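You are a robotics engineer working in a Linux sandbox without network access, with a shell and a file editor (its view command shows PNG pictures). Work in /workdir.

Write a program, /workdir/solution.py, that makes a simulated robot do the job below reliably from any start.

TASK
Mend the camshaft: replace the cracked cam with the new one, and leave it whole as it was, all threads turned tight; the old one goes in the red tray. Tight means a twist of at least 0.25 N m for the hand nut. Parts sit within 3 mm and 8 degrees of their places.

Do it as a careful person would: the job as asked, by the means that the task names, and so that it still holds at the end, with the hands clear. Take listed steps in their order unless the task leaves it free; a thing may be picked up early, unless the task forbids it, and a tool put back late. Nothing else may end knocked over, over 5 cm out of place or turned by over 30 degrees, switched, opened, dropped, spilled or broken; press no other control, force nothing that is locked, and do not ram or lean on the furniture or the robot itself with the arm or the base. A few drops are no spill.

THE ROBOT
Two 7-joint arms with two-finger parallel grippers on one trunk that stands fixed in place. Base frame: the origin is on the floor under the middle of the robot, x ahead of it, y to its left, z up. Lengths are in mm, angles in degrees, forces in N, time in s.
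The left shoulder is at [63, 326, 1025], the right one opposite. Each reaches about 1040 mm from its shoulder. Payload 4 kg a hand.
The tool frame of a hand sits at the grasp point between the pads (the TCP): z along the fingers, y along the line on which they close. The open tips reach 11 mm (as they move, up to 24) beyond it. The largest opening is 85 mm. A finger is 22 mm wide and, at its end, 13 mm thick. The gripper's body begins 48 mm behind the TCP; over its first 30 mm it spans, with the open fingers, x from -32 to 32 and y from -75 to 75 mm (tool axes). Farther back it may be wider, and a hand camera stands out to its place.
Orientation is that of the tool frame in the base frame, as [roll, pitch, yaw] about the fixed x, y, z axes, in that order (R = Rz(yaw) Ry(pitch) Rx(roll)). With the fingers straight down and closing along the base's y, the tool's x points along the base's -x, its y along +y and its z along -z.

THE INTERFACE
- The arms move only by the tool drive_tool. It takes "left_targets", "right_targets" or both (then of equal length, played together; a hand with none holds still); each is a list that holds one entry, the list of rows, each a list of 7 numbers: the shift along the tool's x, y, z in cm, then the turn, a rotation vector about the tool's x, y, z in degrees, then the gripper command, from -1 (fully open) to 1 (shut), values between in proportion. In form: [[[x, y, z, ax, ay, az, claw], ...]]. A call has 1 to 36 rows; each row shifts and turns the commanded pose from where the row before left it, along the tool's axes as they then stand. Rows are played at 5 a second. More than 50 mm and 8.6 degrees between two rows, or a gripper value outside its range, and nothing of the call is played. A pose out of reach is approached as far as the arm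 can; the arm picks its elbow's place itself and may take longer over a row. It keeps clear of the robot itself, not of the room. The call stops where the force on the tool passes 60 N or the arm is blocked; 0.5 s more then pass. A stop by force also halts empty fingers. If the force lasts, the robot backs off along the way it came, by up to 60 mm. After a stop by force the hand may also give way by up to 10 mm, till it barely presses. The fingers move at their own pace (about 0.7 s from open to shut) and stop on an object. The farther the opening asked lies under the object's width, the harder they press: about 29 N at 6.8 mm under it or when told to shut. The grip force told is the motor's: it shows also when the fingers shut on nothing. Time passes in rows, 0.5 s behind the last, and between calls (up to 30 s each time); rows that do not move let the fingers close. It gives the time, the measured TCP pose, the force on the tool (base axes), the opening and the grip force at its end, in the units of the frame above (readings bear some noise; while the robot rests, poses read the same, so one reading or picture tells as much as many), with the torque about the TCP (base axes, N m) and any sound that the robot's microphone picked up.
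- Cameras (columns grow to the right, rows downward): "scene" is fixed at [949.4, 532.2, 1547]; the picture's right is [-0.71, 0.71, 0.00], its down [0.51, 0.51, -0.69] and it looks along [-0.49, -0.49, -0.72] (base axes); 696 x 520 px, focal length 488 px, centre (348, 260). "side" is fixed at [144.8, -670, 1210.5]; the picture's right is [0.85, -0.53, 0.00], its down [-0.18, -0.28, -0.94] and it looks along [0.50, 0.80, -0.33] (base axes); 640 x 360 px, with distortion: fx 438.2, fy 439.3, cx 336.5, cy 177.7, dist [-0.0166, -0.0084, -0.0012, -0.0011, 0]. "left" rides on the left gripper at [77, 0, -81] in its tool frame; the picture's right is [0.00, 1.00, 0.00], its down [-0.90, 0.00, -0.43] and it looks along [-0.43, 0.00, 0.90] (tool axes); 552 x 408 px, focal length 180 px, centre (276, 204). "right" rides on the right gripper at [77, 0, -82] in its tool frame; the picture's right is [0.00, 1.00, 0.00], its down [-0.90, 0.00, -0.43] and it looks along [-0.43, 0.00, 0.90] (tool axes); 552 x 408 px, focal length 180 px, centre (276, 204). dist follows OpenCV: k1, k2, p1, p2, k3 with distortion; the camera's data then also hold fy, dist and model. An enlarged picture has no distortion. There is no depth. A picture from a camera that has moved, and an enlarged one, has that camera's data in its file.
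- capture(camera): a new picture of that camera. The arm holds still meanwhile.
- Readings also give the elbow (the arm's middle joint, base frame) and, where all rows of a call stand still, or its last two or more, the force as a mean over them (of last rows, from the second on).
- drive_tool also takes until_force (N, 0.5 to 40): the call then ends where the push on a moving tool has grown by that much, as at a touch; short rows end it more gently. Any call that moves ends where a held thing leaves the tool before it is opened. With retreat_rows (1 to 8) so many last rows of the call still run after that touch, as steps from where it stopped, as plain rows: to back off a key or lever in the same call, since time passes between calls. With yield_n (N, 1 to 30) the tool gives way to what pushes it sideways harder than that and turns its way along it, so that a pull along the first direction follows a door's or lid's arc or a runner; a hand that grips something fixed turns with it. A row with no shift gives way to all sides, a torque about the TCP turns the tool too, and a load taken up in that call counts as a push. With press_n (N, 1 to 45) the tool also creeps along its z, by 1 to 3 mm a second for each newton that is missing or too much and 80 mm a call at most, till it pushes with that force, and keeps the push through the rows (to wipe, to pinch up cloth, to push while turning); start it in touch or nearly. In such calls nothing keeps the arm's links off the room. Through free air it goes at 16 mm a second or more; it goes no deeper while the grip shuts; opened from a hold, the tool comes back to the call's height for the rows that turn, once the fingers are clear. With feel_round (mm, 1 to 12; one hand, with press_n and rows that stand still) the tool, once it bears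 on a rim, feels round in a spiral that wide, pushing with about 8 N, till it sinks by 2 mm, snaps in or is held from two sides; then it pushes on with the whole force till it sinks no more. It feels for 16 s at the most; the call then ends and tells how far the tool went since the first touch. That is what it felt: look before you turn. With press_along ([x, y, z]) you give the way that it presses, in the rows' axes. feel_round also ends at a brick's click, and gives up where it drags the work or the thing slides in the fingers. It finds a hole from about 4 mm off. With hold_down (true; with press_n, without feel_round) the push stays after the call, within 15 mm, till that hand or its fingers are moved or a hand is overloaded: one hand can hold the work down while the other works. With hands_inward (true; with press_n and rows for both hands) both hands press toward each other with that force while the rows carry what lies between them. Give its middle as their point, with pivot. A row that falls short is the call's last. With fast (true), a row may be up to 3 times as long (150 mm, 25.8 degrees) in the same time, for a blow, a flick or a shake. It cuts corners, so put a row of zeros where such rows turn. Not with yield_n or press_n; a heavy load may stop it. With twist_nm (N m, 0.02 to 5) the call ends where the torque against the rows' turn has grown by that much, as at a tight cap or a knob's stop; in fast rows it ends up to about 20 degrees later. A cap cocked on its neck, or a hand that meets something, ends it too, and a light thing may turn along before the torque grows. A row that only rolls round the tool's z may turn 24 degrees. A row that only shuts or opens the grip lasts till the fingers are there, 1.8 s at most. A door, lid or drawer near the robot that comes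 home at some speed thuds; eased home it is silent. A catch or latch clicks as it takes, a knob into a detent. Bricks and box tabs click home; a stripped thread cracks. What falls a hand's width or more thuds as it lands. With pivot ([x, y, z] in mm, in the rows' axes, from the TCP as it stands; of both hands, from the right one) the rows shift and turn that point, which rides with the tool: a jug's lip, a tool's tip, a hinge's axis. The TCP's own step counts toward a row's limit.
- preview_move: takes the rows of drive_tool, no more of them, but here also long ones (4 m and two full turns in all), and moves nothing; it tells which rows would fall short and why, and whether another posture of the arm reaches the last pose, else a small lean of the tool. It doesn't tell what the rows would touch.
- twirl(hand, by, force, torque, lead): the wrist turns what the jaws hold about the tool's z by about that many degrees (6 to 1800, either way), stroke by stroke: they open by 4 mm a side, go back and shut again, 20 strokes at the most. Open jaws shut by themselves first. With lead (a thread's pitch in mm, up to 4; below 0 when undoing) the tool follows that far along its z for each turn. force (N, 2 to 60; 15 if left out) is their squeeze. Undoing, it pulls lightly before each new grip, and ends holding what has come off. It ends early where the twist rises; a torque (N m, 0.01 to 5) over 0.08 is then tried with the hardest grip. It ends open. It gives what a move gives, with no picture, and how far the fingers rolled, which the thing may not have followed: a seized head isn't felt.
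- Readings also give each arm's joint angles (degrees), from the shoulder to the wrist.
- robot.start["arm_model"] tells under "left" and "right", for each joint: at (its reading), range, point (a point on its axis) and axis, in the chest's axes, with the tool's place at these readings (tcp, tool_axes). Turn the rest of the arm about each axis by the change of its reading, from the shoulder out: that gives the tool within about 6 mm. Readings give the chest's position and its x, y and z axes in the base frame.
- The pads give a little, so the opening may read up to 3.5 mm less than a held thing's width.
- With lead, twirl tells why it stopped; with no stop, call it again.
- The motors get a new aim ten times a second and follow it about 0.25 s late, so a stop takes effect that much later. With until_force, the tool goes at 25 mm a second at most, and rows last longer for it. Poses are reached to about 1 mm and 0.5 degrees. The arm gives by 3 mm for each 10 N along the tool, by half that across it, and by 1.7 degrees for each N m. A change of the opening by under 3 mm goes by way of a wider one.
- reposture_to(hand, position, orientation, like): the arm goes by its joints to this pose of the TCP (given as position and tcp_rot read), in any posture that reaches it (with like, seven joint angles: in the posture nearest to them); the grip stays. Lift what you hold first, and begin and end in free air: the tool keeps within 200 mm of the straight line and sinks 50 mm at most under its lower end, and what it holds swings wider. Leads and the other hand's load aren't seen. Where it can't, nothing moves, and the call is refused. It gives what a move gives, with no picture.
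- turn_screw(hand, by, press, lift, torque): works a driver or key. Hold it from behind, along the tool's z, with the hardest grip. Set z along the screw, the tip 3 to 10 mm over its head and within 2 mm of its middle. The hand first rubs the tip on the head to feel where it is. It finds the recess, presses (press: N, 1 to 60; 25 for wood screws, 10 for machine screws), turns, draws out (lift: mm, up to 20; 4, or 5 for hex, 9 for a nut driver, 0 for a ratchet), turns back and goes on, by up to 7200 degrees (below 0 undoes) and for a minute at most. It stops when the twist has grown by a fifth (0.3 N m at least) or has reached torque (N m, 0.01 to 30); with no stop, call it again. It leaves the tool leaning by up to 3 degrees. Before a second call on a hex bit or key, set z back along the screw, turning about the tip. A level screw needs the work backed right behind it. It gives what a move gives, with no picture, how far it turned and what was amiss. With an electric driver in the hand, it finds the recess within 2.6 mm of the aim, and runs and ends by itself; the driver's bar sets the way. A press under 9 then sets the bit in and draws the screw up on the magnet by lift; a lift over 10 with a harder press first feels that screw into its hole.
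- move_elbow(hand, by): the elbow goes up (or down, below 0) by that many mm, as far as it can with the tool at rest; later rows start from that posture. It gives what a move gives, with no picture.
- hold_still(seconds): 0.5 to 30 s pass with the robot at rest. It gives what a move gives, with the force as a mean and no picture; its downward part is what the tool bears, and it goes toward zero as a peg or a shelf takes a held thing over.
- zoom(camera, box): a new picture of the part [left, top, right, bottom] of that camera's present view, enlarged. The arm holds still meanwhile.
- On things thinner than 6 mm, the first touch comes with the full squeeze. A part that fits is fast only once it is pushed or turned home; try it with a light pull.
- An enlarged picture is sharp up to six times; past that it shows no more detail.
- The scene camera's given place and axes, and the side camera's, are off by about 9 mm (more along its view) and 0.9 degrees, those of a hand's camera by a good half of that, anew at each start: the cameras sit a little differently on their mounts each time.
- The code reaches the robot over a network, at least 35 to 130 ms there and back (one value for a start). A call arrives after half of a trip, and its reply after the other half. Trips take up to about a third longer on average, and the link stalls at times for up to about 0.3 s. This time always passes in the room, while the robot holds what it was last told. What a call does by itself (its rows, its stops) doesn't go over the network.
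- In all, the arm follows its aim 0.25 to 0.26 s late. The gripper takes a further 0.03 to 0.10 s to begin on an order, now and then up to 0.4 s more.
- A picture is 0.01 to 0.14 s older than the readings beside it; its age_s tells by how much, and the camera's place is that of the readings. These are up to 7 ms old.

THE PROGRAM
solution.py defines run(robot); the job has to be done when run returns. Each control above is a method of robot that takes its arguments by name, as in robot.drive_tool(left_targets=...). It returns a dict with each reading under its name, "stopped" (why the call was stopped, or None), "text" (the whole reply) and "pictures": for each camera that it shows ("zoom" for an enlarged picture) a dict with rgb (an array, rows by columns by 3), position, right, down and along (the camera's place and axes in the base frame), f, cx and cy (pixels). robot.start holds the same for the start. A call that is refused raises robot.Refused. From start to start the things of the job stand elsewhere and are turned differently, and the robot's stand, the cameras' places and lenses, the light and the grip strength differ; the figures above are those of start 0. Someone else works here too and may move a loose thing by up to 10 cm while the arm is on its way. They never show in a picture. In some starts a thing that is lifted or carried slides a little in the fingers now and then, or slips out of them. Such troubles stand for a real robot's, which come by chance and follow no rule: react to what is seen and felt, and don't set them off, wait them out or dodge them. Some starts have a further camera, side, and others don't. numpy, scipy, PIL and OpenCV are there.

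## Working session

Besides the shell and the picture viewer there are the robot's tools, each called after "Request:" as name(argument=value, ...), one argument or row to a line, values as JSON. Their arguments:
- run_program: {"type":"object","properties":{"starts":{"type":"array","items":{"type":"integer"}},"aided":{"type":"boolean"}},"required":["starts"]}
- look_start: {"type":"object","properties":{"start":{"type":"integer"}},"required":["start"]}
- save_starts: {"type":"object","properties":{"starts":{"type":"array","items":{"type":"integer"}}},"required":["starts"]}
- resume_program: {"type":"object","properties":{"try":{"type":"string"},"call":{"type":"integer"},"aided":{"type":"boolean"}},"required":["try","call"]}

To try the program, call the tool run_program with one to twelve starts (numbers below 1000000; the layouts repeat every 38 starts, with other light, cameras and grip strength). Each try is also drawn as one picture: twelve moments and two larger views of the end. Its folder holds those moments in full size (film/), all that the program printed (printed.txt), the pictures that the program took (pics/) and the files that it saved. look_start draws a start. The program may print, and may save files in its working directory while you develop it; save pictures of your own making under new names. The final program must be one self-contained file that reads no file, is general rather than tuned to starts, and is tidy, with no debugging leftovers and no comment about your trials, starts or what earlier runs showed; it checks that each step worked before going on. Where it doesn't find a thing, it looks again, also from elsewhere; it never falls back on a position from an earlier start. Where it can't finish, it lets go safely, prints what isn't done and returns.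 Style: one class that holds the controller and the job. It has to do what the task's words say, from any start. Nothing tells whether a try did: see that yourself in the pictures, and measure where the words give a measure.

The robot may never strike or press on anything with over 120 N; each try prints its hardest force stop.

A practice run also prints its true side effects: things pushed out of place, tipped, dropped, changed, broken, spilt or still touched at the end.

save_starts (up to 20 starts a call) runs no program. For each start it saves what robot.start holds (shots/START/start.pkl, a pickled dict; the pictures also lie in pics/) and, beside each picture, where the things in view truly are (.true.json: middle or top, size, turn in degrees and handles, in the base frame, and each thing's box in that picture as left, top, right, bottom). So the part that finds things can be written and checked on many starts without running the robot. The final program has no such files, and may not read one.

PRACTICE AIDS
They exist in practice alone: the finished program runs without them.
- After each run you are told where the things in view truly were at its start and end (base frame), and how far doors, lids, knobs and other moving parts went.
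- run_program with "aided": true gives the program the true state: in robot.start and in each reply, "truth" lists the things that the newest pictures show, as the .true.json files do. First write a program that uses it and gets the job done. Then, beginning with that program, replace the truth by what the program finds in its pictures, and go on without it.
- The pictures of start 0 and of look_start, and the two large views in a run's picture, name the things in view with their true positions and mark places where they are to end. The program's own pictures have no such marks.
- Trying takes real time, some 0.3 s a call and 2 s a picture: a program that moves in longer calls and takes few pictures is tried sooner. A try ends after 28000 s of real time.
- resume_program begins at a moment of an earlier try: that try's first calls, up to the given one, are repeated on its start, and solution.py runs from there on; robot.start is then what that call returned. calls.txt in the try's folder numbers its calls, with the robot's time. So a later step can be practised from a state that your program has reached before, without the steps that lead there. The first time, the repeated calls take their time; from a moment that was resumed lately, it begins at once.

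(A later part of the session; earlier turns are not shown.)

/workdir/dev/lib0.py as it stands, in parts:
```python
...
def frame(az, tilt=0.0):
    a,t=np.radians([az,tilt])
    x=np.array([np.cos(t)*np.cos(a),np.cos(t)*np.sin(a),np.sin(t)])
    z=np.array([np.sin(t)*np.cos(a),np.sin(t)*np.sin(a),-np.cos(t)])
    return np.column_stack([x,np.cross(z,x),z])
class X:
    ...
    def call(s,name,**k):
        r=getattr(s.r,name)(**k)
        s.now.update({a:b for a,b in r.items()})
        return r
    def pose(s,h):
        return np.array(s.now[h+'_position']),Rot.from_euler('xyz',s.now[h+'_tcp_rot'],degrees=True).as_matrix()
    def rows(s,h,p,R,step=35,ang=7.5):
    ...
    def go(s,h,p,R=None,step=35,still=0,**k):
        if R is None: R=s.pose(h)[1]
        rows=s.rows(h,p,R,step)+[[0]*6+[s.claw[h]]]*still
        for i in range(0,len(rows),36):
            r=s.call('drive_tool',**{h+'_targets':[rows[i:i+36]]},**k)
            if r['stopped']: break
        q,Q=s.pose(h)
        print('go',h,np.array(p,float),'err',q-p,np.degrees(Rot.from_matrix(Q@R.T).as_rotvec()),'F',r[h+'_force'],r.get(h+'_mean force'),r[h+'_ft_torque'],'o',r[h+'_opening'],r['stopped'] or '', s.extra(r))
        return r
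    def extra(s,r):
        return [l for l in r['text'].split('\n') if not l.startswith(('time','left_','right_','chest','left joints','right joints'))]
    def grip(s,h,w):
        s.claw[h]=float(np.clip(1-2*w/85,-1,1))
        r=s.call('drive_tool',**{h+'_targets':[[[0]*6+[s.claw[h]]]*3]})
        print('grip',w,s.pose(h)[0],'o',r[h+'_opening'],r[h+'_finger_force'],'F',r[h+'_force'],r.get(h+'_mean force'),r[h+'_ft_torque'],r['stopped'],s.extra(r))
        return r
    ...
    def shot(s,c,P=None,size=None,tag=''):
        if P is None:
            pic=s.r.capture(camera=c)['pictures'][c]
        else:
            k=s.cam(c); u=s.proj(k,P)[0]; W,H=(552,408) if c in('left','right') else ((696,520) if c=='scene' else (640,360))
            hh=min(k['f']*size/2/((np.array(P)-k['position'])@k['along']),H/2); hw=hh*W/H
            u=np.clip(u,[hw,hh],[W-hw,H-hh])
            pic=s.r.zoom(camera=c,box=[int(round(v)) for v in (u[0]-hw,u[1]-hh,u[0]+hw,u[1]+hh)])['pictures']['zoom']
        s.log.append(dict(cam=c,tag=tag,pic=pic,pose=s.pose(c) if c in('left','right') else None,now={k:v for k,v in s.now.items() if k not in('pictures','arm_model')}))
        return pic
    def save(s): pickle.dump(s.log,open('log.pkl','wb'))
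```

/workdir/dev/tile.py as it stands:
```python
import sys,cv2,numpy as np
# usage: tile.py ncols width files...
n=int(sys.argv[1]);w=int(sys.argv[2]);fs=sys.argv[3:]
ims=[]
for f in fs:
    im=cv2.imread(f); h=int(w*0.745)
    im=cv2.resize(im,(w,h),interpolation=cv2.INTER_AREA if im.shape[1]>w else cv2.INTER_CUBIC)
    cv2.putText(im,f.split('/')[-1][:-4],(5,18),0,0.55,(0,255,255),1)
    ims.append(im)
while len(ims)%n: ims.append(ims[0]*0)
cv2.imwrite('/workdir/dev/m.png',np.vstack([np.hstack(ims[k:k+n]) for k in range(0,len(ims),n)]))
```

View /workdir/dev/m.png

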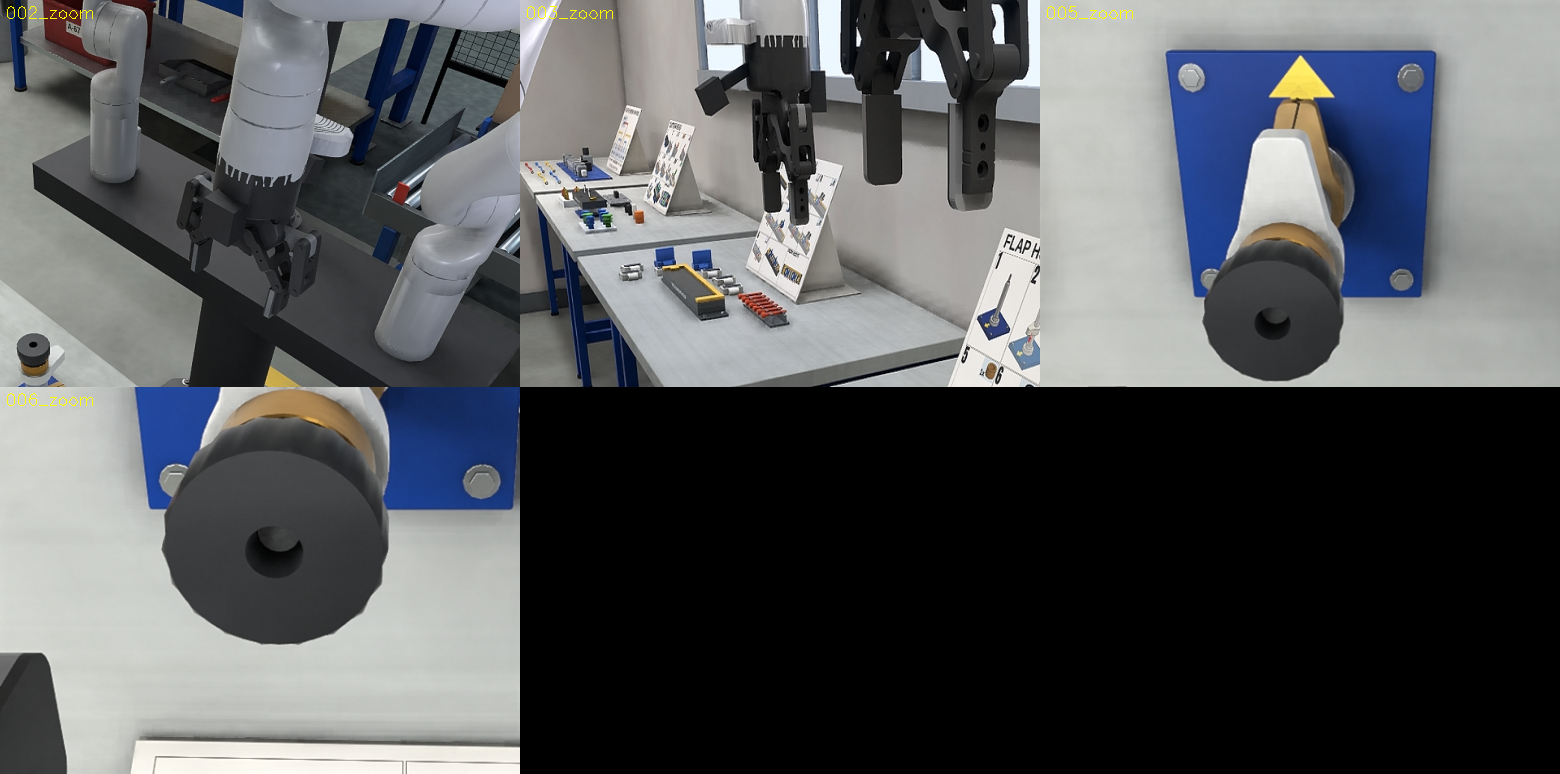

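```bash
cd /workdir; cat >> dev/lib0.py <<'E'
    def fk(s,h,q):
        m=s.r.start['arm_model'][h]
        R=np.eye(3); t=np.zeros(3); A=[]; P=[]
        for a,p,d in zip(np.array(m['axis']),np.array(m['point']),np.radians(np.array(q)-m['at'])):
            a=a/np.linalg.norm(a)
            A.append(R@a); P.append(R@p+t)
            Q=Rot.from_rotvec(a*d).as_matrix()
            t=t+R@(p-Q@p); R=R@Q
        c=np.array(s.r.start['chest position'])
        return R@m['tcp']+t+c, R@np.array(m['tool_axes']).T, np.array(A), np.array(P)+c
    def ik(s,h,p,R,q0,pref=None):
        m=s.r.start['arm_model'][h]; lo,hi=np.array(m['range']).T
        q=np.array(q0,float)
        for it in range(80):
            t,Q,A,P=s.fk(h,q)
            e=np.r_[(p-t)/300,Rot.from_matrix(R@Q.T).as_rotvec()]
            J=np.vstack([np.cross(A,t-P).T/300,A.T])
            Ji=J.T@np.linalg.inv(J@J.T+1e-3*np.eye(6))
            g=-np.radians(q)*np.array([.3,0,1,0,.3,0,0])*.3
            dq=np.degrees(Ji@e+(np.eye(7)-Ji@J)@g*(it<60))
            dq*=min(1,15/np.abs(dq).max())
            q=np.clip(q+dq,lo+4,hi-4)
        t,Q,A,P=s.fk(h,q)
        return q,np.linalg.norm(p-t)+300*np.linalg.norm(Rot.from_matrix(R@Q.T).as_rotvec())
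    def plan(s,h,p,R):
        best=None
        for j7 in(-120,0,120):
            q,e=s.ik(h,np.array(p,float),R,[20,25,0,80,0,70,j7])
            if best is None or e<best[1]-.5: best=(q,e)
        return best
    def repo(s,h,p,R):
        q,e=s.plan(h,p,R)
        r=s.call('reposture_to',hand=h,position=[float(v) for v in p],orientation=[float(v) for v in Rot.from_matrix(R).as_euler('xyz',degrees=True)],like=[float(v) for v in q])
        print('repo',q,e,r[h+'_joint angles'],s.pose(h)[0],r['time'],s.extra(r))
E
cat > dev/t1.py <<'E'
exec(open('dev/lib0.py').read())
class Rb: pass
rb=Rb(); rb.start=pickle.load(open('shots/0/start.pkl','rb'))
x=X(rb)
np.set_printoptions(precision=0)
for h in('left','right'):
  for S,az in [((485,-100),0),((485,50),0),((585,0),0),((685,50),0),((685,-100),0),((535,100),0),((449,449),45),((414,484),45)]:
    print(h,S)
    for z,t,a in[(780,60,az),(930,60,az),(870,0,az),(960,0,az)]:
        q,e=x.plan(h,[*S,z],frame(a,t)); print('    ',z,t,q,round(e,1),x.fk(h,q)[3][3])
E
python3 dev/t1.py
```

```text
left (485, -100)
     780 60 [  68.   60.   -3.  103.  101.   58. -160.] 0.0 [ 204.   -5. 1234.]
     930 60 [  67.   41.   -5.  104.   88.   57. -138.] 0.0 [ 175.   77. 1341.]
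     870 0 [ 43.  49.  -5.  64.   4.  67. -48.] 0.0 [ 295.  119. 1302.]
     960 0 [ 43.  45.  -5.  55.   3.  80. -47.] 0.0 [ 279.  132. 1324.]
left (485, 50)
     780 60 [ 52.  59. -12. 128. -58. -72.  -1.] 0.0 [ 288.   50. 1241.]
     930 60 [  52.   33.  -12.  129.  108.   59. -157.] 0.0 [ 204.  157. 1380.]
     870 0 [ 30.  37.  -5.  88.   4.  55. -36.] 0.0 [ 282.  207. 1361.]
     960 0 [ 30.  31.  -5.  81.   3.  68. -35.] 0.0 [ 251.  225. 1385.]
left (585, 0)
     780 60 [  47.   59.   -7.  110.  123.   58. -166.] 0.0 [ 309.   69. 1241.]
     930 60 [  47.   38.   -7.  111.  107.   49. -144.] 0.0 [ 241.  142. 1355.]
     870 0 [ 31.  51.  -3.  60.   3.  69. -34.] 0.0 [ 344.  169. 1290.]
     960 0 [ 31.  47.  -3.  50.   2.  82. -33.] 0.0 [ 328.  176. 1311.]
left (685, 50)
     780 60 [  33.   60.   -7.  103.  133.   52. -161.] 0.0 [ 368.  134. 1234.]
     930 60 [  33.   41.   -7.  104.  117.   41. -141.] 0.0 [ 294.  182. 1342.]
     870 0 [ 24.  62.  -1.  35.   1.  83. -24.] 0.0 [ 404.  185. 1220.]
     960 0 [ 24.  63.  -1.  17.   1. 100. -24.] 0.0 [ 405.  183. 1216.]
left (685, -100)
     780 60 [  53.   66.    5.   80.  103.   40. -143.] 0.0 [ 295.   26. 1196.]
     930 60 [  53.   50.    6.   81.   86.   38. -120.] 0.0 [ 257.   73. 1293.]
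     870 0 [ 33.  91.   7.   6.  -8. 113. -38.] 407.3 [ 415.  104. 1014.]
     960 0 [ 33.  89.   7.   6.  -8. 113. -39.] 431.7 [ 416.  106. 1033.]
left (535, 100)
     780 60 [  29.   63.  -24.  130.  134.   82. -171.] 0.5 [ 388.  152. 1220.]
     930 60 [  38.   32.  -13.  131.  120.   55. -159.] 0.0 [ 238.  197. 1382.]
     870 0 [ 24.  39.  -4.  84.   3.  57. -28.] 0.0 [ 305.  229. 1351.]
     960 0 [ 24.  34.  -4.  76.   2.  70. -27.] 0.0 [ 275.  242. 1376.]
left (449, 449)
     780 60 [ 12.  66.  -9. 141. 125.  85. 155.] 75.1 [ 437.  256. 1197.]
     930 60 [   8.   27.  -15.  141.  111.   65. -171.] 98.5 [ 251.  310. 1399.]
     870 0 [-15.  26.   3. 109.  -2.  45. -26.] 0.0 [ 238.  383. 1403.]
     960 0 [-15.  18.   3. 101.  -1.  61. -27.] 0.0 [ 187.  369. 1424.]
left (414, 484)
     780 60 [ -21.   86.  -42.  141.  130.  113. -171.] 110.4 [ 448.  489. 1061.]
     930 60 [  -8.   25.  -25.  141.  117.   69. -171.] 190.8 [ 234.  359. 1407.]
     870 0 [-21.  24.   4. 113.  -2.  43. -19.] 0.0 [ 219.  395. 1409.]
     960 0 [-20.  16.   5. 105.  -1.  59. -20.] 0.0 [ 166.  375. 1430.]
right (485, -100)
     780 60 [ 48.  61. -10. 136. -51. -76.  -8.] 0.0 [ 309.  -62. 1233.]
     930 60 [  45.   31.  -14.  137.  115.   60. -163.] 0.0 [ 215. -184. 1388.]
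     870 0 [ 25.  34.  -4.  94.   3.  52. -31.] 0.0 [ 276. -233. 1373.]
     960 0 [ 25.  28.  -5.  86.   2.  66. -30.] 0.0 [ 240. -251. 1397.]
right (485, 50)
     780 60 [  63.   59.   -7.  112.  108.   62. -167.] 0.0 [ 230.  -13. 1243.]
     930 60 [  62.   38.   -7.  113.   95.   57. -145.] 0.0 [ 185. -104. 1357.]
     870 0 [ 39.  44.  -5.  74.   4.  62. -45.] 0.0 [ 292. -150. 1326.]
     960 0 [ 39.  40.  -5.  66.   3.  75. -44.] 0.0 [ 271. -166. 1350.]
right (585, 0)
     780 60 [  47.   59.   -7.  110.  123.   58. -166.] 0.0 [ 309.  -69. 1241.]
     930 60 [  47.   38.   -7.  111.  107.   49. -144.] 0.0 [ 241. -142. 1355.]
     870 0 [ 31.  51.  -3.  60.   3.  69. -34.] 0.0 [ 344. -169. 1290.]
     960 0 [ 31.  47.  -3.  50.   2.  82. -33.] 0.0 [ 328. -176. 1311.]
right (685, 50)
     780 60 [  47.   63.   -0.   89.  115.   44. -151.] 0.0 [ 322.  -60. 1214.]
     930 60 [  48.   47.    1.   90.   98.   39. -129.] 0.0 [ 270. -108. 1314.]
     870 0 [ 31.  84.   6.   6.  -7. 113. -33.] 273.7 [ 423. -122. 1066.]
     960 0 [ 30.  83.   6.   6.  -7. 113. -34.] 324.0 [ 424. -125. 1074.]
right (685, -100)
     780 60 [ 30.  59.  -4. 109. -38. -52.  12.] 0.0 [ 376. -156. 1241.]
     930 60 [  25.   39.  -10.  110.  126.   41. -146.] 0.0 [ 302. -221. 1351.]
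     870 0 [ 20.  58.  -2.  44.   1.  78. -21.] 0.0 [ 400. -215. 1245.]
     960 0 [ 20.  57.  -1.  31.   1.  93. -20.] 0.0 [ 393. -216. 1255.]
right (535, 100)
     780 60 [  63.   61.   -2.   99.  104.   54. -156.] 0.0 [ 232.   -5. 1229.]
     930 60 [  62.   43.   -3.  100.   90.   53. -135.] 0.0 [ 197.  -79. 1334.]
     870 0 [ 41.  54.  -4.  53.   3.  73. -44.] 0.0 [ 323. -113. 1272.]
     960 0 [ 41.  51.  -3.  43.   3.  86. -43.] 0.0 [ 311. -120. 1289.]
right (449, 449)
     780 60 [  71.   72.   -1.   63.  117.   26. -132.] 0.0 [ 197.   46. 1156.]
     930 60 [ 80.  58.  19.  65.  69.  13. -95.] 0.0 [ 130.   22. 1245.]
     870 0 [ 62. 107.   5.   6.  -6. 113. -24.] 751.3 [255.  21. 901.]
     960 0 [ 62. 103.   5.   6.  -6. 113. -24.] 746.5 [259.  28. 928.]
right (414, 484)
     780 60 [  79.   75.   10.   56.   96.   21. -123.] 0.0 [ 140.   68. 1136.]
     930 60 [ 81.  61.  15.  57.  60.  20. -85.] 0.0 [ 120.   34. 1227.]
     870 0 [ 65. 109.   5.   6.  -6. 113. -27.] 791.4 [235.  28. 889.]
     960 0 [ 65. 105.   5.   6.  -6. 113. -27.] 785.0 [239.  35. 917.]
```

```bash
cd /workdir; cat > dev/e1.py <<'E'
def run(robot):
    x=X(robot); x.home=robot.start['pictures']; h='left'
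    S=np.array([585,50,0.])
    x.go('right',[354,-300,1170])
    x.repo(h,[480,255,1080],frame(0))
    for az,t,z,dx in [(0,30,960,0),(0,0,960,-50),(-70,0,960,0),(-140,0,960,0),(70,0,960,0),(-30,25,940,0)]:
        if az==70: x.go(h,S+[dx,0,z],frame(-40,t))
        x.go(h,S+[dx,0,z],frame(az,t),still=3)
        print(x.now[h+'_joint angles'],x.now[h+'_elbow'])
        x.shot(h,S+[0,0,790],190,'plate')
        if t==0 and dx: x.shot('side',x.pose(h)[0]+[0,0,80],300)
    x.go(h,S+[0,0,940],frame(0),still=2)
    x.grip(h,60)
    x.go(h,S+[0,0,908],frame(0),still=2,step=15)
    x.go(h,S+[0,0,908],frame(0),still=2)
    x.shot(h,S+[0,0,902],90,'nut')
    x.shot('side',S+[0,0,890],150)
    x.grip(h,0)
    x.shot(h,S+[0,0,902],90,'nut')
    for i in range(4):
        r=x.call('twirl',hand=h,by=-720,force=30,torque=1.0,lead=-1.25)
        print(r['time'],x.pose(h)[0],r[h+'_tcp_rot'],r[h+'_joint angles'],r[h+'_force'],r[h+'_opening'],x.extra(r))
        x.shot('side',S+[0,0,890],150)
        if x.now[h+'_opening']<43: break
    x.save()
E
cat dev/lib0.py dev/e1.py > solution.py
```

```text
(no output)
```

Request:
run_program(
  starts=[0],
)

```text
start 0: the program ran to its end; ended at 269 s after 32 calls; force stops 0; side effects: shaft nut is still touched; picture: runs/005_start0/film.png
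truly, at the start (base frame, mm): cam middle [663.0, 342.0, 748.0], turned -168.0 degrees; spacer tube middle [585.0, 50.0, 816.0], turned -90.0 degrees; cam middle [573.0, 50.0, 854.0], turned -90.0 degrees; bearing bush middle [585.0, 50.0, 870.0], turned -90.0 degrees; hand nut middle [585.0, 50.0, 890.0], turned -90.0 degrees; cracked cam middle [573.0, 50.0, 778.0], turned -90.0 degrees; worn tray top [600.0, -203.0, 744.0], turned -96.0 degrees
truly, at the end (base frame, mm): cam middle [663.0, 342.0, 748.0], turned -168.0 degrees; spacer tube middle [585.0, 50.0, 816.0], turned -90.0 degrees; cam middle [573.0, 50.0, 854.0], turned -90.0 degrees; bearing bush middle [585.0, 50.0, 870.0], turned -90.0 degrees; hand nut middle [585.0, 49.0, 904.0], turned 60.0 degrees; cracked cam middle [573.0, 50.0, 778.0], turned -90.0 degrees; worn tray top [600.0, -203.0, 744.0], turned -96.0 degrees; red tray middle [600.0, -203.0, 757.0], turned -96.0 degrees; camshaft leaflet middle [855.0, 176.0, 873.0], turned -91.0 degrees
 []
[40.5, 28.0, 5.8, 94.1, 24.3, 35.5, -52.7] [214.0, 206.6, 1394.0]
go left [535.  50. 960.] err [-0.7 -0.6 -2.3] [ 0.2 -0.2  0.2] F [0.5, -0.7, -0.4] [-0.58, 0.39, 0.14] [0.02, 0.0, -0.02] o 85.1  []
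[26.4, 37.0, -8.0, 70.7, 5.3, 72.5, -34.6] [290.2, 222.8, 1363.1]
go left [585.  50. 960.] err [-1.2  0.9  1.4] [-0.26  0.12  0.1 ] F [0.5, 0.0, 0.8] [0.17, -0.02, -0.04] [0.01, 0.01, 0.0] o 85.1  []
[17.6, 44.9, -23.3, 58.2, 16.2, 79.7, 32.4] [341.4, 247.3, 1325.0]
go left [585.  50. 960.] err [-0.4 -0.5  0.3] [ 0.26 -0.31  0.1 ] F [-0.7, -0.2, -1.1] [-0.03, -0.19, 0.21] [-0.01, 0.0, 0.0] o 85.1  []
[12.6, 47.7, -37.5, 57.8, 27.4, 81.9, 95.9] [362.9, 267.0, 1309.6]
go left [585.  50. 960.] err [-0.1 -0.3  0.8] [-0.1   0.35 -0.1 ] F [0.1, -0.4, -0.1] None [0.01, -0.03, -0.01] o 85.1  []
go left [585.  50. 960.] err [ 0.3 -0.4 -1.4] [-0.2  -0.25 -0.1 ] F [-0.7, -0.5, -0.3] [0.02, -0.19, -0.14] [-0.02, 0.01, 0.01] o 85.1  []
[32.0, 42.8, 8.8, 59.3, -6.1, 77.9, -94.1] [308.1, 183.8, 1332.7]
go left [585.  50. 940.] err [-0.4 -0.2  0.5] [0.31 0.17 0.28] F [-0.5, 0.3, 0.0] [-0.15, -0.27, -0.04] [0.0, -0.01, 0.0] o 85.1  []
[17.0, 29.9, -15.9, 94.0, 14.5, 33.0, -9.9] [261.0, 273.3, 1388.7]
go left [585.  50. 940.] err [ 0.2  0.7 -0.1] [-0.1 -0.3 -0.3] F [0.1, -0.4, -0.4] [-0.22, 0.21, 0.1] [-0.02, -0.03, 0.02] o 85.1  []
grip 60 [585.2  50.7 939.9] o 60.5 0.0 F [1.0, 0.1, -0.1] [-0.05, -0.12, 0.18] [-0.03, 0.01, -0.01] None []
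go left [585.  50. 908.] err [ 0.8 -0.6 -0.5] [0.2 0.  0.2] F [0.0, -0.1, 0.6] [0.12, -0.16, -0.18] [-0.01, 0.03, -0.01] o 60.5  []
go left [585.  50. 908.] err [-0.5  0.7 -0.3] [-0.1  0.4  0.2] F [-0.4, -0.6, 0.4] [0.04, 0.26, -0.2] [-0.01, 0.02, 0.01] o 60.5  []
grip 0 [584.5  50.2 907.8] o 42.1 29.0 F [-0.2, -0.2, -0.1] [0.18, -0.37, 0.18] [0.03, -0.11, 0.01] None []
104.7 [585.   50.2 912.1] [-179.9, 0.0, 150.5] [42.5, 47.0, 31.4, 64.7, -23.5, 74.2, -163.6] [0.5, -1.0, -0.1] 61.7 ['fingers rolled: -690.0', 'strokes: 5']
176.3 [585.2  50.  916.7] [179.4, 0.3, 150.5] [44.0, 47.0, 34.0, 64.7, -24.5, 74.7, -163.1] [-0.6, 0.4, -0.8] 61.7 ['fingers rolled: -720.0', 'strokes: 5']
249.0 [585.3  50.3 920.8] [179.9, 0.1, 150.9] [43.7, 47.0, 34.2, 63.9, -25.0, 75.8, -163.2] [0.2, -0.4, -0.1] 61.7 ['fingers rolled: -720.0', 'strokes: 5']
268.5 [585.   49.6 925.9] [-180.0, 0.2, 150.9] [43.7, 46.6, 34.3, 63.6, -25.0, 76.4, -163.3] [-0.1, 0.5, -1.2] 42.2 ['fingers rolled: -180.0', 'strokes: 2', 'stopped: it has come off its thread and is still held']
```

```bash
cd /workdir; cat runs/005_start0/calls.txt | tr '\n' ';'; python3 dev/tile.py 4 400 runs/005_start0/pics/*_zoom.png
```

```text
1 2.4 s drive_tool;2 10.6 s reposture_to;3 13.4 s drive_tool;4 13.5 s zoom;5 15.5 s drive_tool;6 15.6 s zoom;7 15.7 s zoom;8 18.9 s drive_tool;9 19.0 s zoom;10 22.2 s drive_tool;11 22.3 s zoom;12 25.7 s drive_tool;13 29.9 s drive_tool;14 30.0 s zoom;15 34.0 s drive_tool;16 34.1 s zoom;17 36.3 s drive_tool;18 37.9 s drive_tool;19 39.5 s drive_tool;20 40.8 s drive_tool;21 40.8 s zoom;22 40.9 s zoom;23 42.6 s drive_tool;24 42.6 s zoom;25 104.7 s twirl;26 104.8 s zoom;27 176.3 s twirl;28 176.3 s zoom;29 249.0 s twirl;30 249.1 s zoom;31 268.5 s twirl;32 268.6 s zoom;
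```

View /workdir/dev/m.png

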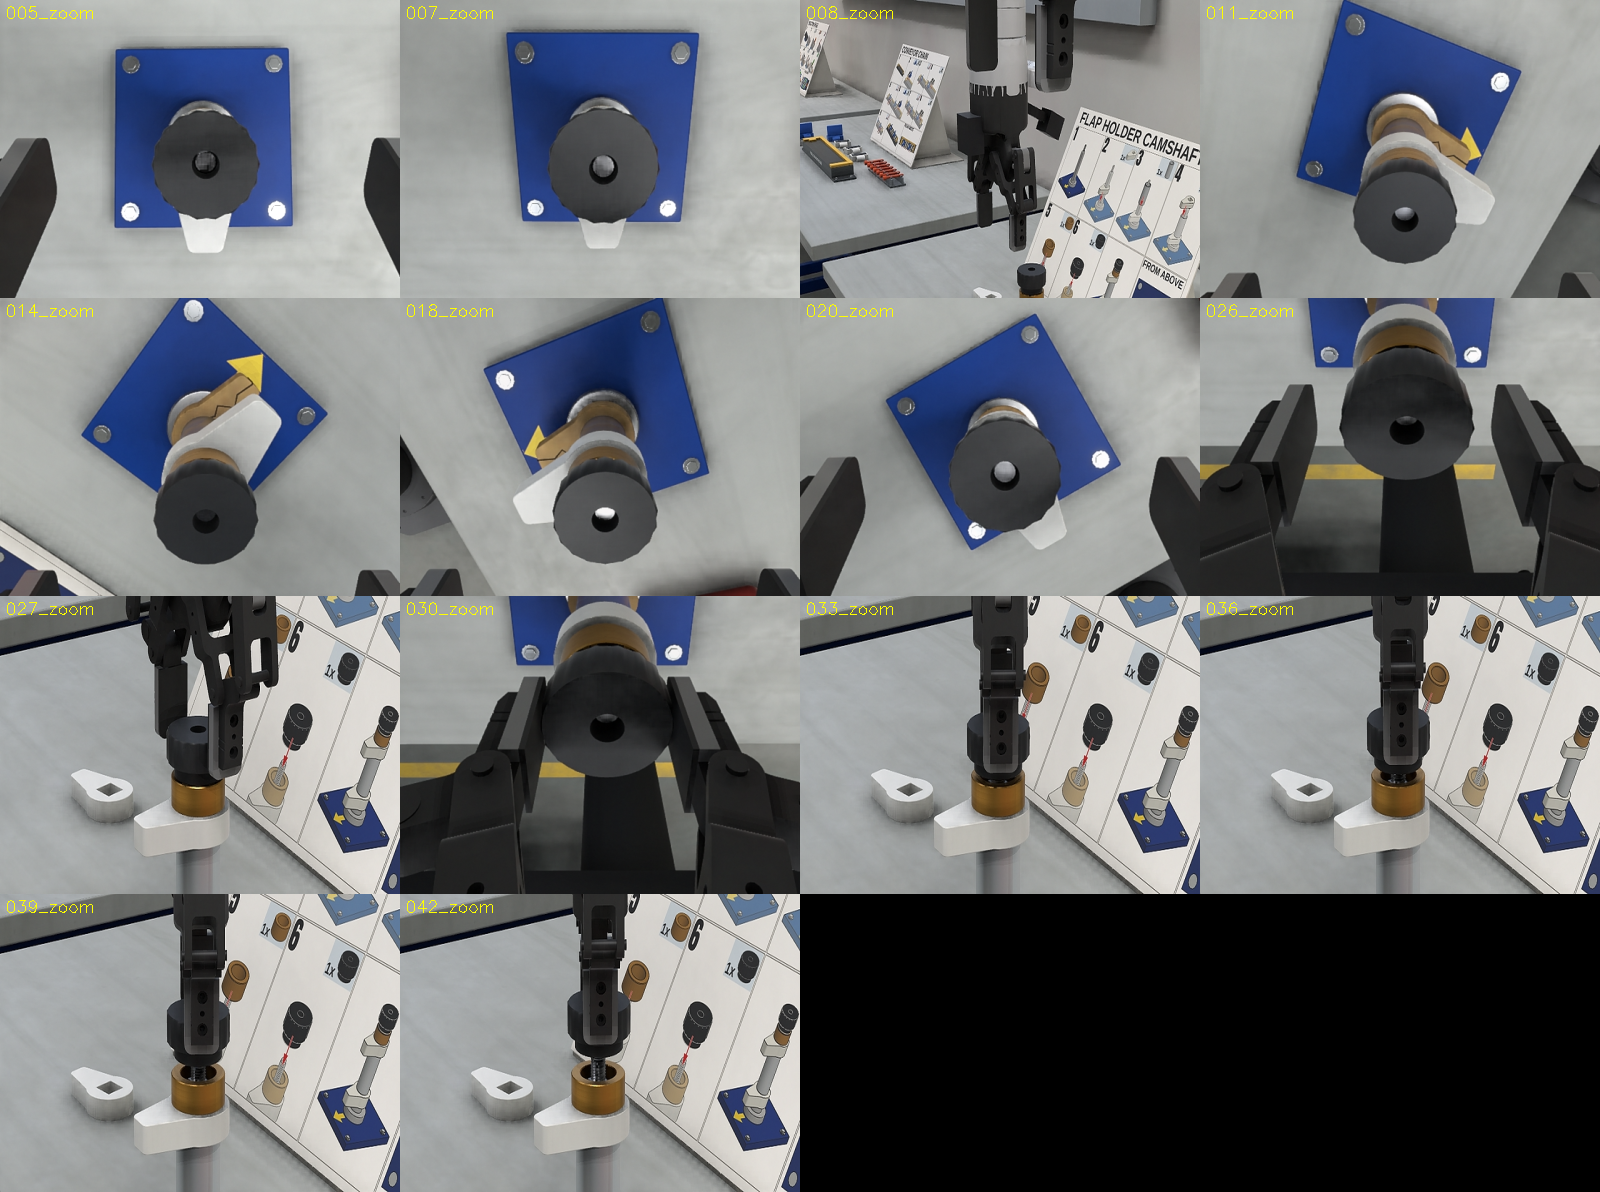

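```bash
cd /workdir; python3 - <<'E'
import pickle
s=pickle.load(open('shots/0/start.pkl','rb'))
home={c:{k:(v.tolist() if hasattr(v,'tolist') else v) for k,v in s['pictures'][c].items() if k!='rgb'} for c in('scene','side')}
open('dev/am0.py','w').write('AM='+repr(s['arm_model'])+'\nHOME='+repr(home)+'\nHOME={c:{k:np.array(v) for k,v in p.items()} for c,p in HOME.items()}\n')
E
cat > dev/e2.py <<'E'
def corner(R,w):
    return R@np.array([-11.,0,21]) if R[2,0]>0.01 else R@np.array([0,0,21.])
def run(robot):
    print([k for k in robot.start if 'left' not in k and 'right' not in k])
    robot.start.setdefault('arm_model',AM)
    x=X(robot); x.home=HOME; h='left'; x.claw[h]=1
    S=np.array([585,50,0.])
    x.shot(h,x.pose(h)[0]-[0,0,10],80,'nut held')
    x.go(h,S+[0,0,960],frame(-20),still=2)
    x.go(h,S+[0,0,960],frame(0),still=2)
    x.shot(h,x.pose(h)[0]-[0,0,20],100,'nut held')
    def park(P,R,zb,tag):
        x.go(h,[P[0],P[1],x.pose(h)[0][2]],R)
        x.go(h,[P[0],P[1],zb+12],R)
        x.go(h,[P[0],P[1],zb-6],R,step=2,until_force=4)
        x.shot('side',[P[0],P[1],780],200)
        w=x.now[h+'_opening']
        x.grip(h,w+16)
        x.go(h,x.pose(h)[0]+[0,0,50],R,still=2)
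        x.shot(h,[P[0]+5,P[1],760],110,tag)
        x.go(h,[P[0],P[1],960],R)
    park([470,170],frame(0),740+34,'nut parked')
    # bush with 30 deg tilt
    R=frame(0,30); c=corner(R,36)
    x.grip(h,56)
    x.go(h,S+[0,0,930]-c,R,still=2)
    x.shot(h,S+[0,0,878],70,'bush on')
    x.go(h,S+[0,0,865]-c,R,still=2)
    x.shot('side',S+[0,0,880],200)
    x.grip(h,0)
    x.shot(h,S+[0,0,878],70,'bush held')
    x.go(h,S+[0,0,905]-c,R,still=2,step=10)
    x.shot(h,S+[0,0,918],70,'bush held')
    x.go(h,S+[0,0,940]-c,R)
    park([540,200],R,743-c[2],'bush parked')
    x.grip(h,62)
    x.go(h,S+[0,0,930]-c,R,still=2)
    x.shot(h,S+[0,0,862],90,'cam on')
    x.go(h,S+[0,0,849]-c,R,still=2)
    x.grip(h,0)
    x.shot(h,S+[0,0,862],90,'cam held')
    x.go(h,S+[0,0,905]-c,R,still=2,step=6)
    x.shot(h,S+[0,0,918],90,'cam held')
    x.go(h,S+[0,0,940]-c,R)
    park([480,270],R,743-c[2],'cam parked')
    x.grip(h,50)
    x.go(h,S+[0,0,930]-c,R,still=2)
    x.shot(h,S+[0,0,862],60,'spacer on')
    x.go(h,S+[0,0,826]-c,R,still=2)
    x.shot('side',S+[0,0,880],200)
    x.grip(h,0)
    x.shot(h,S+[0,0,846],70,'spacer held')
    x.go(h,S+[0,0,945]-c,R,still=2,step=10)
    x.shot(h,S+[0,0,965],70,'spacer held')
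    park([560,290],R,780-c[2],'spacer parked')
    x.grip(h,85)
    x.go(h,S+[0,0,930]-c,R,still=2)
    x.shot(h,S+[0,0,870],50,'shaft')
    x.go(h,S+[0,0,930],frame(-45),still=2)
    x.shot(h,S+[0,0,870],70,'shaft')
    x.shot('side',S+[0,0,830],170)
    x.shot('scene',S+[0,0,830],170)
    x.save()
E
cat dev/lib0.py dev/am0.py dev/e2.py > solution.py
```

```text
(no output)
```

Request:
resume_program(
  try="005_start0",
  call=31,
)

```text
start 0: the program ran to its end; ended at 359 s after 71 calls; force stops 0; side effects: none; picture: runs/006_start0/film.png
truly, at the start (base frame, mm): cam middle [663.0, 342.0, 748.0], turned -168.0 degrees; spacer tube middle [585.0, 50.0, 816.0], turned -90.0 degrees; cam middle [573.0, 50.0, 854.0], turned -90.0 degrees; bearing bush middle [585.0, 50.0, 870.0], turned -90.0 degrees; hand nut middle [585.0, 50.0, 890.0], turned -90.0 degrees; cracked cam middle [573.0, 50.0, 778.0], turned -90.0 degrees; worn tray top [600.0, -203.0, 744.0], turned -96.0 degrees
truly, at the end (base frame, mm): cam middle [663.0, 342.0, 748.0], turned -168.0 degrees; spacer tube middle [560.0, 288.0, 770.0], turned -90.0 degrees; cam middle [471.0, 269.0, 748.0], turned -90.0 degrees; bearing bush middle [544.0, 199.0, 748.0], turned -90.0 degrees; hand nut middle [470.0, 171.0, 752.0], turned -90.0 degrees; cracked cam middle [573.0, 50.0, 778.0], turned -90.0 degrees; worn tray top [600.0, -203.0, 744.0], turned -96.0 degrees; camshaft leaflet middle [855.0, 176.0, 873.0], turned -91.0 degrees; red tray middle [600.0, -203.0, 757.0], turned -96.0 degrees
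s on the row's line, as far along as the tool got"]
grip 57.7 [479.4 269.7 767.8] o 57.5 0.0 F [-0.1, -0.3, 0.2] [0.02, 0.12, 0.11] [-0.04, -0.01, 0.03] None []
go left [479.4 269.7 817.8] err [-0.8  0.1  0.3] [ 0.17 -0.3   0.1 ] F [0.6, 0.1, -0.4] [-0.28, 0.31, 0.35] [-0.02, -0.01, -0.04] o 57.5  []
go left [480. 270. 960.] err [-1.3  0.4 -0.4] [-0.09  0.   -0.35] F [-0.2, 0.1, -0.4] None [0.0, -0.01, -0.02] o 57.5  []
grip 50 [478.7 270.3 959.5] o 50.2 0.1 F [-0.5, 1.6, 0.2] [-0.32, 0.08, 0.05] [0.01, 0.01, 0.02] None []
go left [584.03  50.   953.69] err [ 1.27 -0.9  -2.79] [-0.   0.2  0.2] F [-0.9, 0.3, 0.0] [0.35, -0.84, -0.07] [-0.01, -0.01, 0.01] o 50.2  []
go left [584.03  50.   849.69] err [0.17 1.3  0.71] [ 0.35 -0.1  -0.2 ] F [-0.6, -0.2, -1.2] [0.3, -0.24, -0.52] [0.02, 0.02, 0.0] o 50.2  []
grip 0 [584.3  51.  850.7] o 29.9 29.3 F [-0.2, -0.6, -0.5] [0.02, -0.4, 0.05] [-0.01, 0.04, -0.02] None []
go left [584.03  50.   968.69] err [1.07 0.   1.31] [-0.09  0.2   0.35] F [0.3, 0.4, 0.2] [0.03, 0.33, -0.49] [0.0, 0.0, -0.02] o 29.9  []
go left [560. 290. 970.] err [ 0.2  2.5 -0.6] [-0.09  0.   -0.15] F [0.1, 0.0, -0.2] None [-0.04, 0.0, 0.0] o 29.9  []
go left [560.   290.   815.69] err [ 2.2  -1.1  -2.09] [-0.   0.  -0.1] F [0.0, 0.0, -1.0] None [0.04, -0.01, -0.01] o 29.9  []
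go left [560.   290.   797.69] err [-1.1  -1.6   7.31] [ 0.   0.1 -0.1] F [-0.4, 0.0, 0.9] None [0.03, 0.02, 0.02] o 29.9 stopped in row 9 (left hand): the force on the tool changed by as much as was asked; the commanded pose now lies on the row's line, as far along as the tool got ["stopped in row 9 (left hand): the force on the tool changed by as much as was asked; the commanded pose now lies on the row's line, as far along as the tool got"]
grip 45.9 [559.6 287.7 805. ] o 45.6 0.2 F [0.1, -0.1, -0.1] [0.24, 0.07, 0.08] [0.01, 0.01, 0.01] None []
go left [559.6 287.7 855. ] err [-0.4  0.9 -0.3] [ 0.  -0.2  0.3] F [0.1, 0.3, 0.5] [-0.13, 0.43, 0.44] [-0.02, 0.01, -0.03] o 45.6  []
go left [560. 290. 960.] err [-0.9 -0.1  0.6] [-0.  -0.3 -0.3] F [-0.2, 0.9, 0.3] None [0.02, -0.01, 0.01] o 45.6  []
grip 85 [559.2 289.9 960.4] o 85.1 0.1 F [-1.2, 0.2, -0.2] [0.15, 0.05, 0.14] [-0.03, 0.0, -0.02] None []
go left [584.03  50.   953.69] err [ 1.07 -1.5  -1.79] [0.09 0.1  0.15] F [-0.9, -0.5, -0.1] [0.09, -0.35, 0.11] [-0.03, 0.0, 0.02] o 85.1  []
go left [585.  50. 930.] err [1.  1.3 1.7] [-0.35  0.21 -0.1 ] F [0.9, 0.1, -0.7] [-0.02, 0.27, -0.06] [0.0, 0.01, -0.02] o 85.1  []
```

```bash
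cd /workdir; cut -c1-170 runs/006_start0/printed.txt | head -42; python3 dev/tile.py 4 420 runs/006_start0/pics/*_zoom.png; ls runs/006_start0/pics/*zoom.png | wc -l
```

```text
['stopped', 'text', 'time', 'chest position', 'chest axes', 'fingers rolled', 'strokes', 'pictures', 'arm_model']
go left [585.  50. 960.] err [-0.3 -0.8  0.1] [ 0.  -0.   0.1] F [-0.2, 0.7, 1.0] [-0.07, -0.07, -0.34] [0.02, 0.02, -0.01] o 42.0  []
go left [585.  50. 960.] err [-0.5  1.4 -0.1] [-0.1  0.1  0. ] F [-0.8, 0.9, 0.2] [-0.09, 0.0, -0.49] [0.0, 0.03, -0.05] o 42.0  []
go left [470.  170.  959.9] err [ 1.4 -0.3 -1.3] [ 0.1 -0.4  0. ] F [-0.1, -1.5, -0.4] None [-0.01, 0.06, -0.01] o 42.0  []
go left [470. 170. 786.] err [-2.9  0.4  1.6] [ 0.2  0.1 -0.1] F [0.0, 0.1, -1.0] None [-0.02, 0.0, 0.0] o 42.0  []
go left [470. 170. 768.] err [0.4 0.8 5.5] [ 0.2  0.1 -0.1] F [-0.8, -1.2, 0.7] None [-0.01, 0.04, -0.01] o 42.0 stopped in row 10 (left hand): the force on the tool chan
grip 58.0 [470.4 170.7 773.5] o 57.9 0.2 F [-0.2, 0.0, -0.7] [-0.15, 0.08, -0.07] [-0.02, 0.02, 0.02] None []
go left [470.4 170.7 823.5] err [-0.9  1.  -0.6] [-0.2  0.3  0. ] F [-0.7, 0.1, 0.0] [-0.48, -0.04, 0.53] [-0.02, -0.03, 0.02] o 57.9  []
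go left [470. 170. 960.] err [ 1.6 -1.2  1.2] [-0.  -0.3 -0. ] F [-0.3, 0.7, -1.4] None [0.02, -0.02, 0.02] o 57.9  []
grip 56 [471.6 168.7 961.1] o 55.9 0.0 F [-0.7, -0.1, 0.1] [0.05, -0.28, -0.15] [0.01, 0.0, -0.01] None []
go left [584.03  50.   953.69] err [-0.03 -0.1  -0.79] [-0.17  0.1   0.1 ] F [0.1, 0.9, -0.1] [0.77, -0.29, -0.16] [0.0, 0.0, -0.02] o 55.9  []
go left [584.03  50.   888.69] err [-1.43  0.4   0.71] [ 0.26 -0.1  -0.25] F [0.0, 1.0, 0.1] [0.17, -0.11, -0.68] [0.03, -0.03, 0.01] o 55.9  []
grip 0 [582.6  50.2 889.6] o 36.2 28.5 F [0.0, -0.4, 2.5] [-0.01, 0.18, 1.61] [0.01, 0.01, -0.01] None []
go left [584.03  50.   928.69] err [ 0.07  0.3  -0.59] [-0.17  0.2   0.1 ] F [-0.5, -0.2, -0.4] [0.03, -0.07, -0.65] [0.01, 0.01, 0.03] o 36.2  []
go left [584.03  50.   963.69] err [ 0.97 -2.   -0.59] [-0.17  0.2   0.1 ] F [1.5, 0.4, -0.8] None [-0.04, -0.01, -0.03] o 36.2  []
go left [540.  200.  963.1] err [-2.4  1.9  2.3] [ 0.26 -0.1   0.15] F [0.1, 0.2, -1.4] None [-0.02, 0.01, -0.04] o 36.2  []
go left [540.   200.   778.69] err [ 1.3   0.   -0.89] [ 0.26 -0.1   0.15] F [0.4, 0.5, -1.6] None [-0.01, 0.01, 0.01] o 36.2  []
go left [540.   200.   760.69] err [ 1.3  -1.2   7.11] [-0.09  0.3  -0.35] F [-0.4, 0.6, 0.6] None [0.01, -0.06, 0.03] o 36.2 stopped in row 8 (left hand): the force on t
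grip 52.2 [541.  199.6 767.6] o 52.0 0.1 F [0.4, -0.1, -0.8] [0.0, 0.04, 0.03] [-0.01, 0.0, 0.03] None []
go left [541.  199.6 817.6] err [-0.8  1.   2.3] [ 0.09 -0.1   0.05] F [-0.1, -0.2, 0.3] [0.02, 0.17, 0.32] [-0.01, 0.03, 0.04] o 52.0  []
go left [540. 200. 960.] err [ 0.  -0.3  0.1] [0.09 0.   0.05] F [0.0, 0.3, -0.2] None [-0.04, 0.01, 0.0] o 52.0  []
grip 62 [540.1 199.4 959.8] o 62.0 0.0 F [0.2, 0.4, 0.2] [0.06, 0.03, -0.05] [-0.01, 0.02, 0.01] None []
go left [584.03  50.   953.69] err [ 0.97 -0.5  -0.69] [ 0.09 -0.1   0.05] F [0.1, 0.1, -0.4] [0.47, -0.35, 0.42] [0.0, 0.0, -0.02] o 62.0  []
go left [584.03  50.   872.69] err [-2.03 -0.5   0.81] [-0.26  0.3   0.15] F [0.7, 0.7, 0.0] [0.39, -0.28, -0.85] [0.0, 0.0, -0.03] o 62.7  []
grip 0 [581.5  50.1 873.9] o 41.7 28.7 F [0.5, 0.7, 0.7] [0.04, -0.08, 0.01] [0.01, -0.01, 0.03] None []
go left [584.03  50.   928.69] err [ 2.17  1.   -0.49] [-0.17 -0.2   0.1 ] F [0.2, 0.5, -0.3] [-0.48, 0.05, -0.25] [-0.01, -0.01, 0.0] o 41.7  []
go left [584.03  50.   963.69] err [-0.13 -0.5   0.11] [ 0.17  0.2  -0.4 ] F [0.2, -0.4, -0.5] None [-0.02, -0.04, -0.01] o 41.7  []
go left [480.  270.  963.8] err [-1.2 -0.2 -1.2] [ 0.17 -0.2   0.1 ] F [-0.5, 0.2, -0.6] None [0.0, 0.03, 0.03] o 41.7  []
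go left [480.   270.   778.69] err [ 0.9   0.4  -0.39] [-0.09  0.1   0.15] F [-0.3, 0.7, -1.0] None [0.01, 0.01, -0.02] o 41.7  []
go left [480.   270.   760.69] err [ 0.1  -1.1   7.01] [-0.17  0.1   0.1 ] F [-0.5, -0.4, 1.0] None [0.0, 0.05, 0.01] o 41.7 stopped in row 8 (left hand): the force on th
grip 57.7 [479.4 269.7 767.8] o 57.5 0.0 F [-0.1, -0.3, 0.2] [0.02, 0.12, 0.11] [-0.04, -0.01, 0.03] None []
go left [479.4 269.7 817.8] err [-0.8  0.1  0.3] [ 0.17 -0.3   0.1 ] F [0.6, 0.1, -0.4] [-0.28, 0.31, 0.35] [-0.02, -0.01, -0.04] o 57.5  []
go left [480. 270. 960.] err [-1.3  0.4 -0.4] [-0.09  0.   -0.35] F [-0.2, 0.1, -0.4] None [0.0, -0.01, -0.02] o 57.5  []
grip 50 [478.7 270.3 959.5] o 50.2 0.1 F [-0.5, 1.6, 0.2] [-0.32, 0.08, 0.05] [0.01, 0.01, 0.02] None []
go left [584.03  50.   953.69] err [ 1.27 -0.9  -2.79] [-0.   0.2  0.2] F [-0.9, 0.3, 0.0] [0.35, -0.84, -0.07] [-0.01, -0.01, 0.01] o 50.2  []
go left [584.03  50.   849.69] err [0.17 1.3  0.71] [ 0.35 -0.1  -0.2 ] F [-0.6, -0.2, -1.2] [0.3, -0.24, -0.52] [0.02, 0.02, 0.0] o 50.2  []
grip 0 [584.3  51.  850.7] o 29.9 29.3 F [-0.2, -0.6, -0.5] [0.02, -0.4, 0.05] [-0.01, 0.04, -0.02] None []
go left [584.03  50.   968.69] err [1.07 0.   1.31] [-0.09  0.2   0.35] F [0.3, 0.4, 0.2] [0.03, 0.33, -0.49] [0.0, 0.0, -0.02] o 29.9  []
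go left [560. 290. 970.] err [ 0.2  2.5 -0.6] [-0.09  0.   -0.15] F [0.1, 0.0, -0.2] None [-0.04, 0.0, 0.0] o 29.9  []
go left [560.   290.   815.69] err [ 2.2  -1.1  -2.09] [-0.   0.  -0.1] F [0.0, 0.0, -1.0] None [0.04, -0.01, -0.01] o 29.9  []
go left [560.   290.   797.69] err [-1.1  -1.6   7.31] [ 0.   0.1 -0.1] F [-0.4, 0.0, 0.9] None [0.03, 0.02, 0.02] o 29.9 stopped in row 9 (left hand): the force on the t
grip 45.9 [559.6 287.7 805. ] o 45.6 0.2 F [0.1, -0.1, -0.1] [0.24, 0.07, 0.08] [0.01, 0.01, 0.01] None []
25
```

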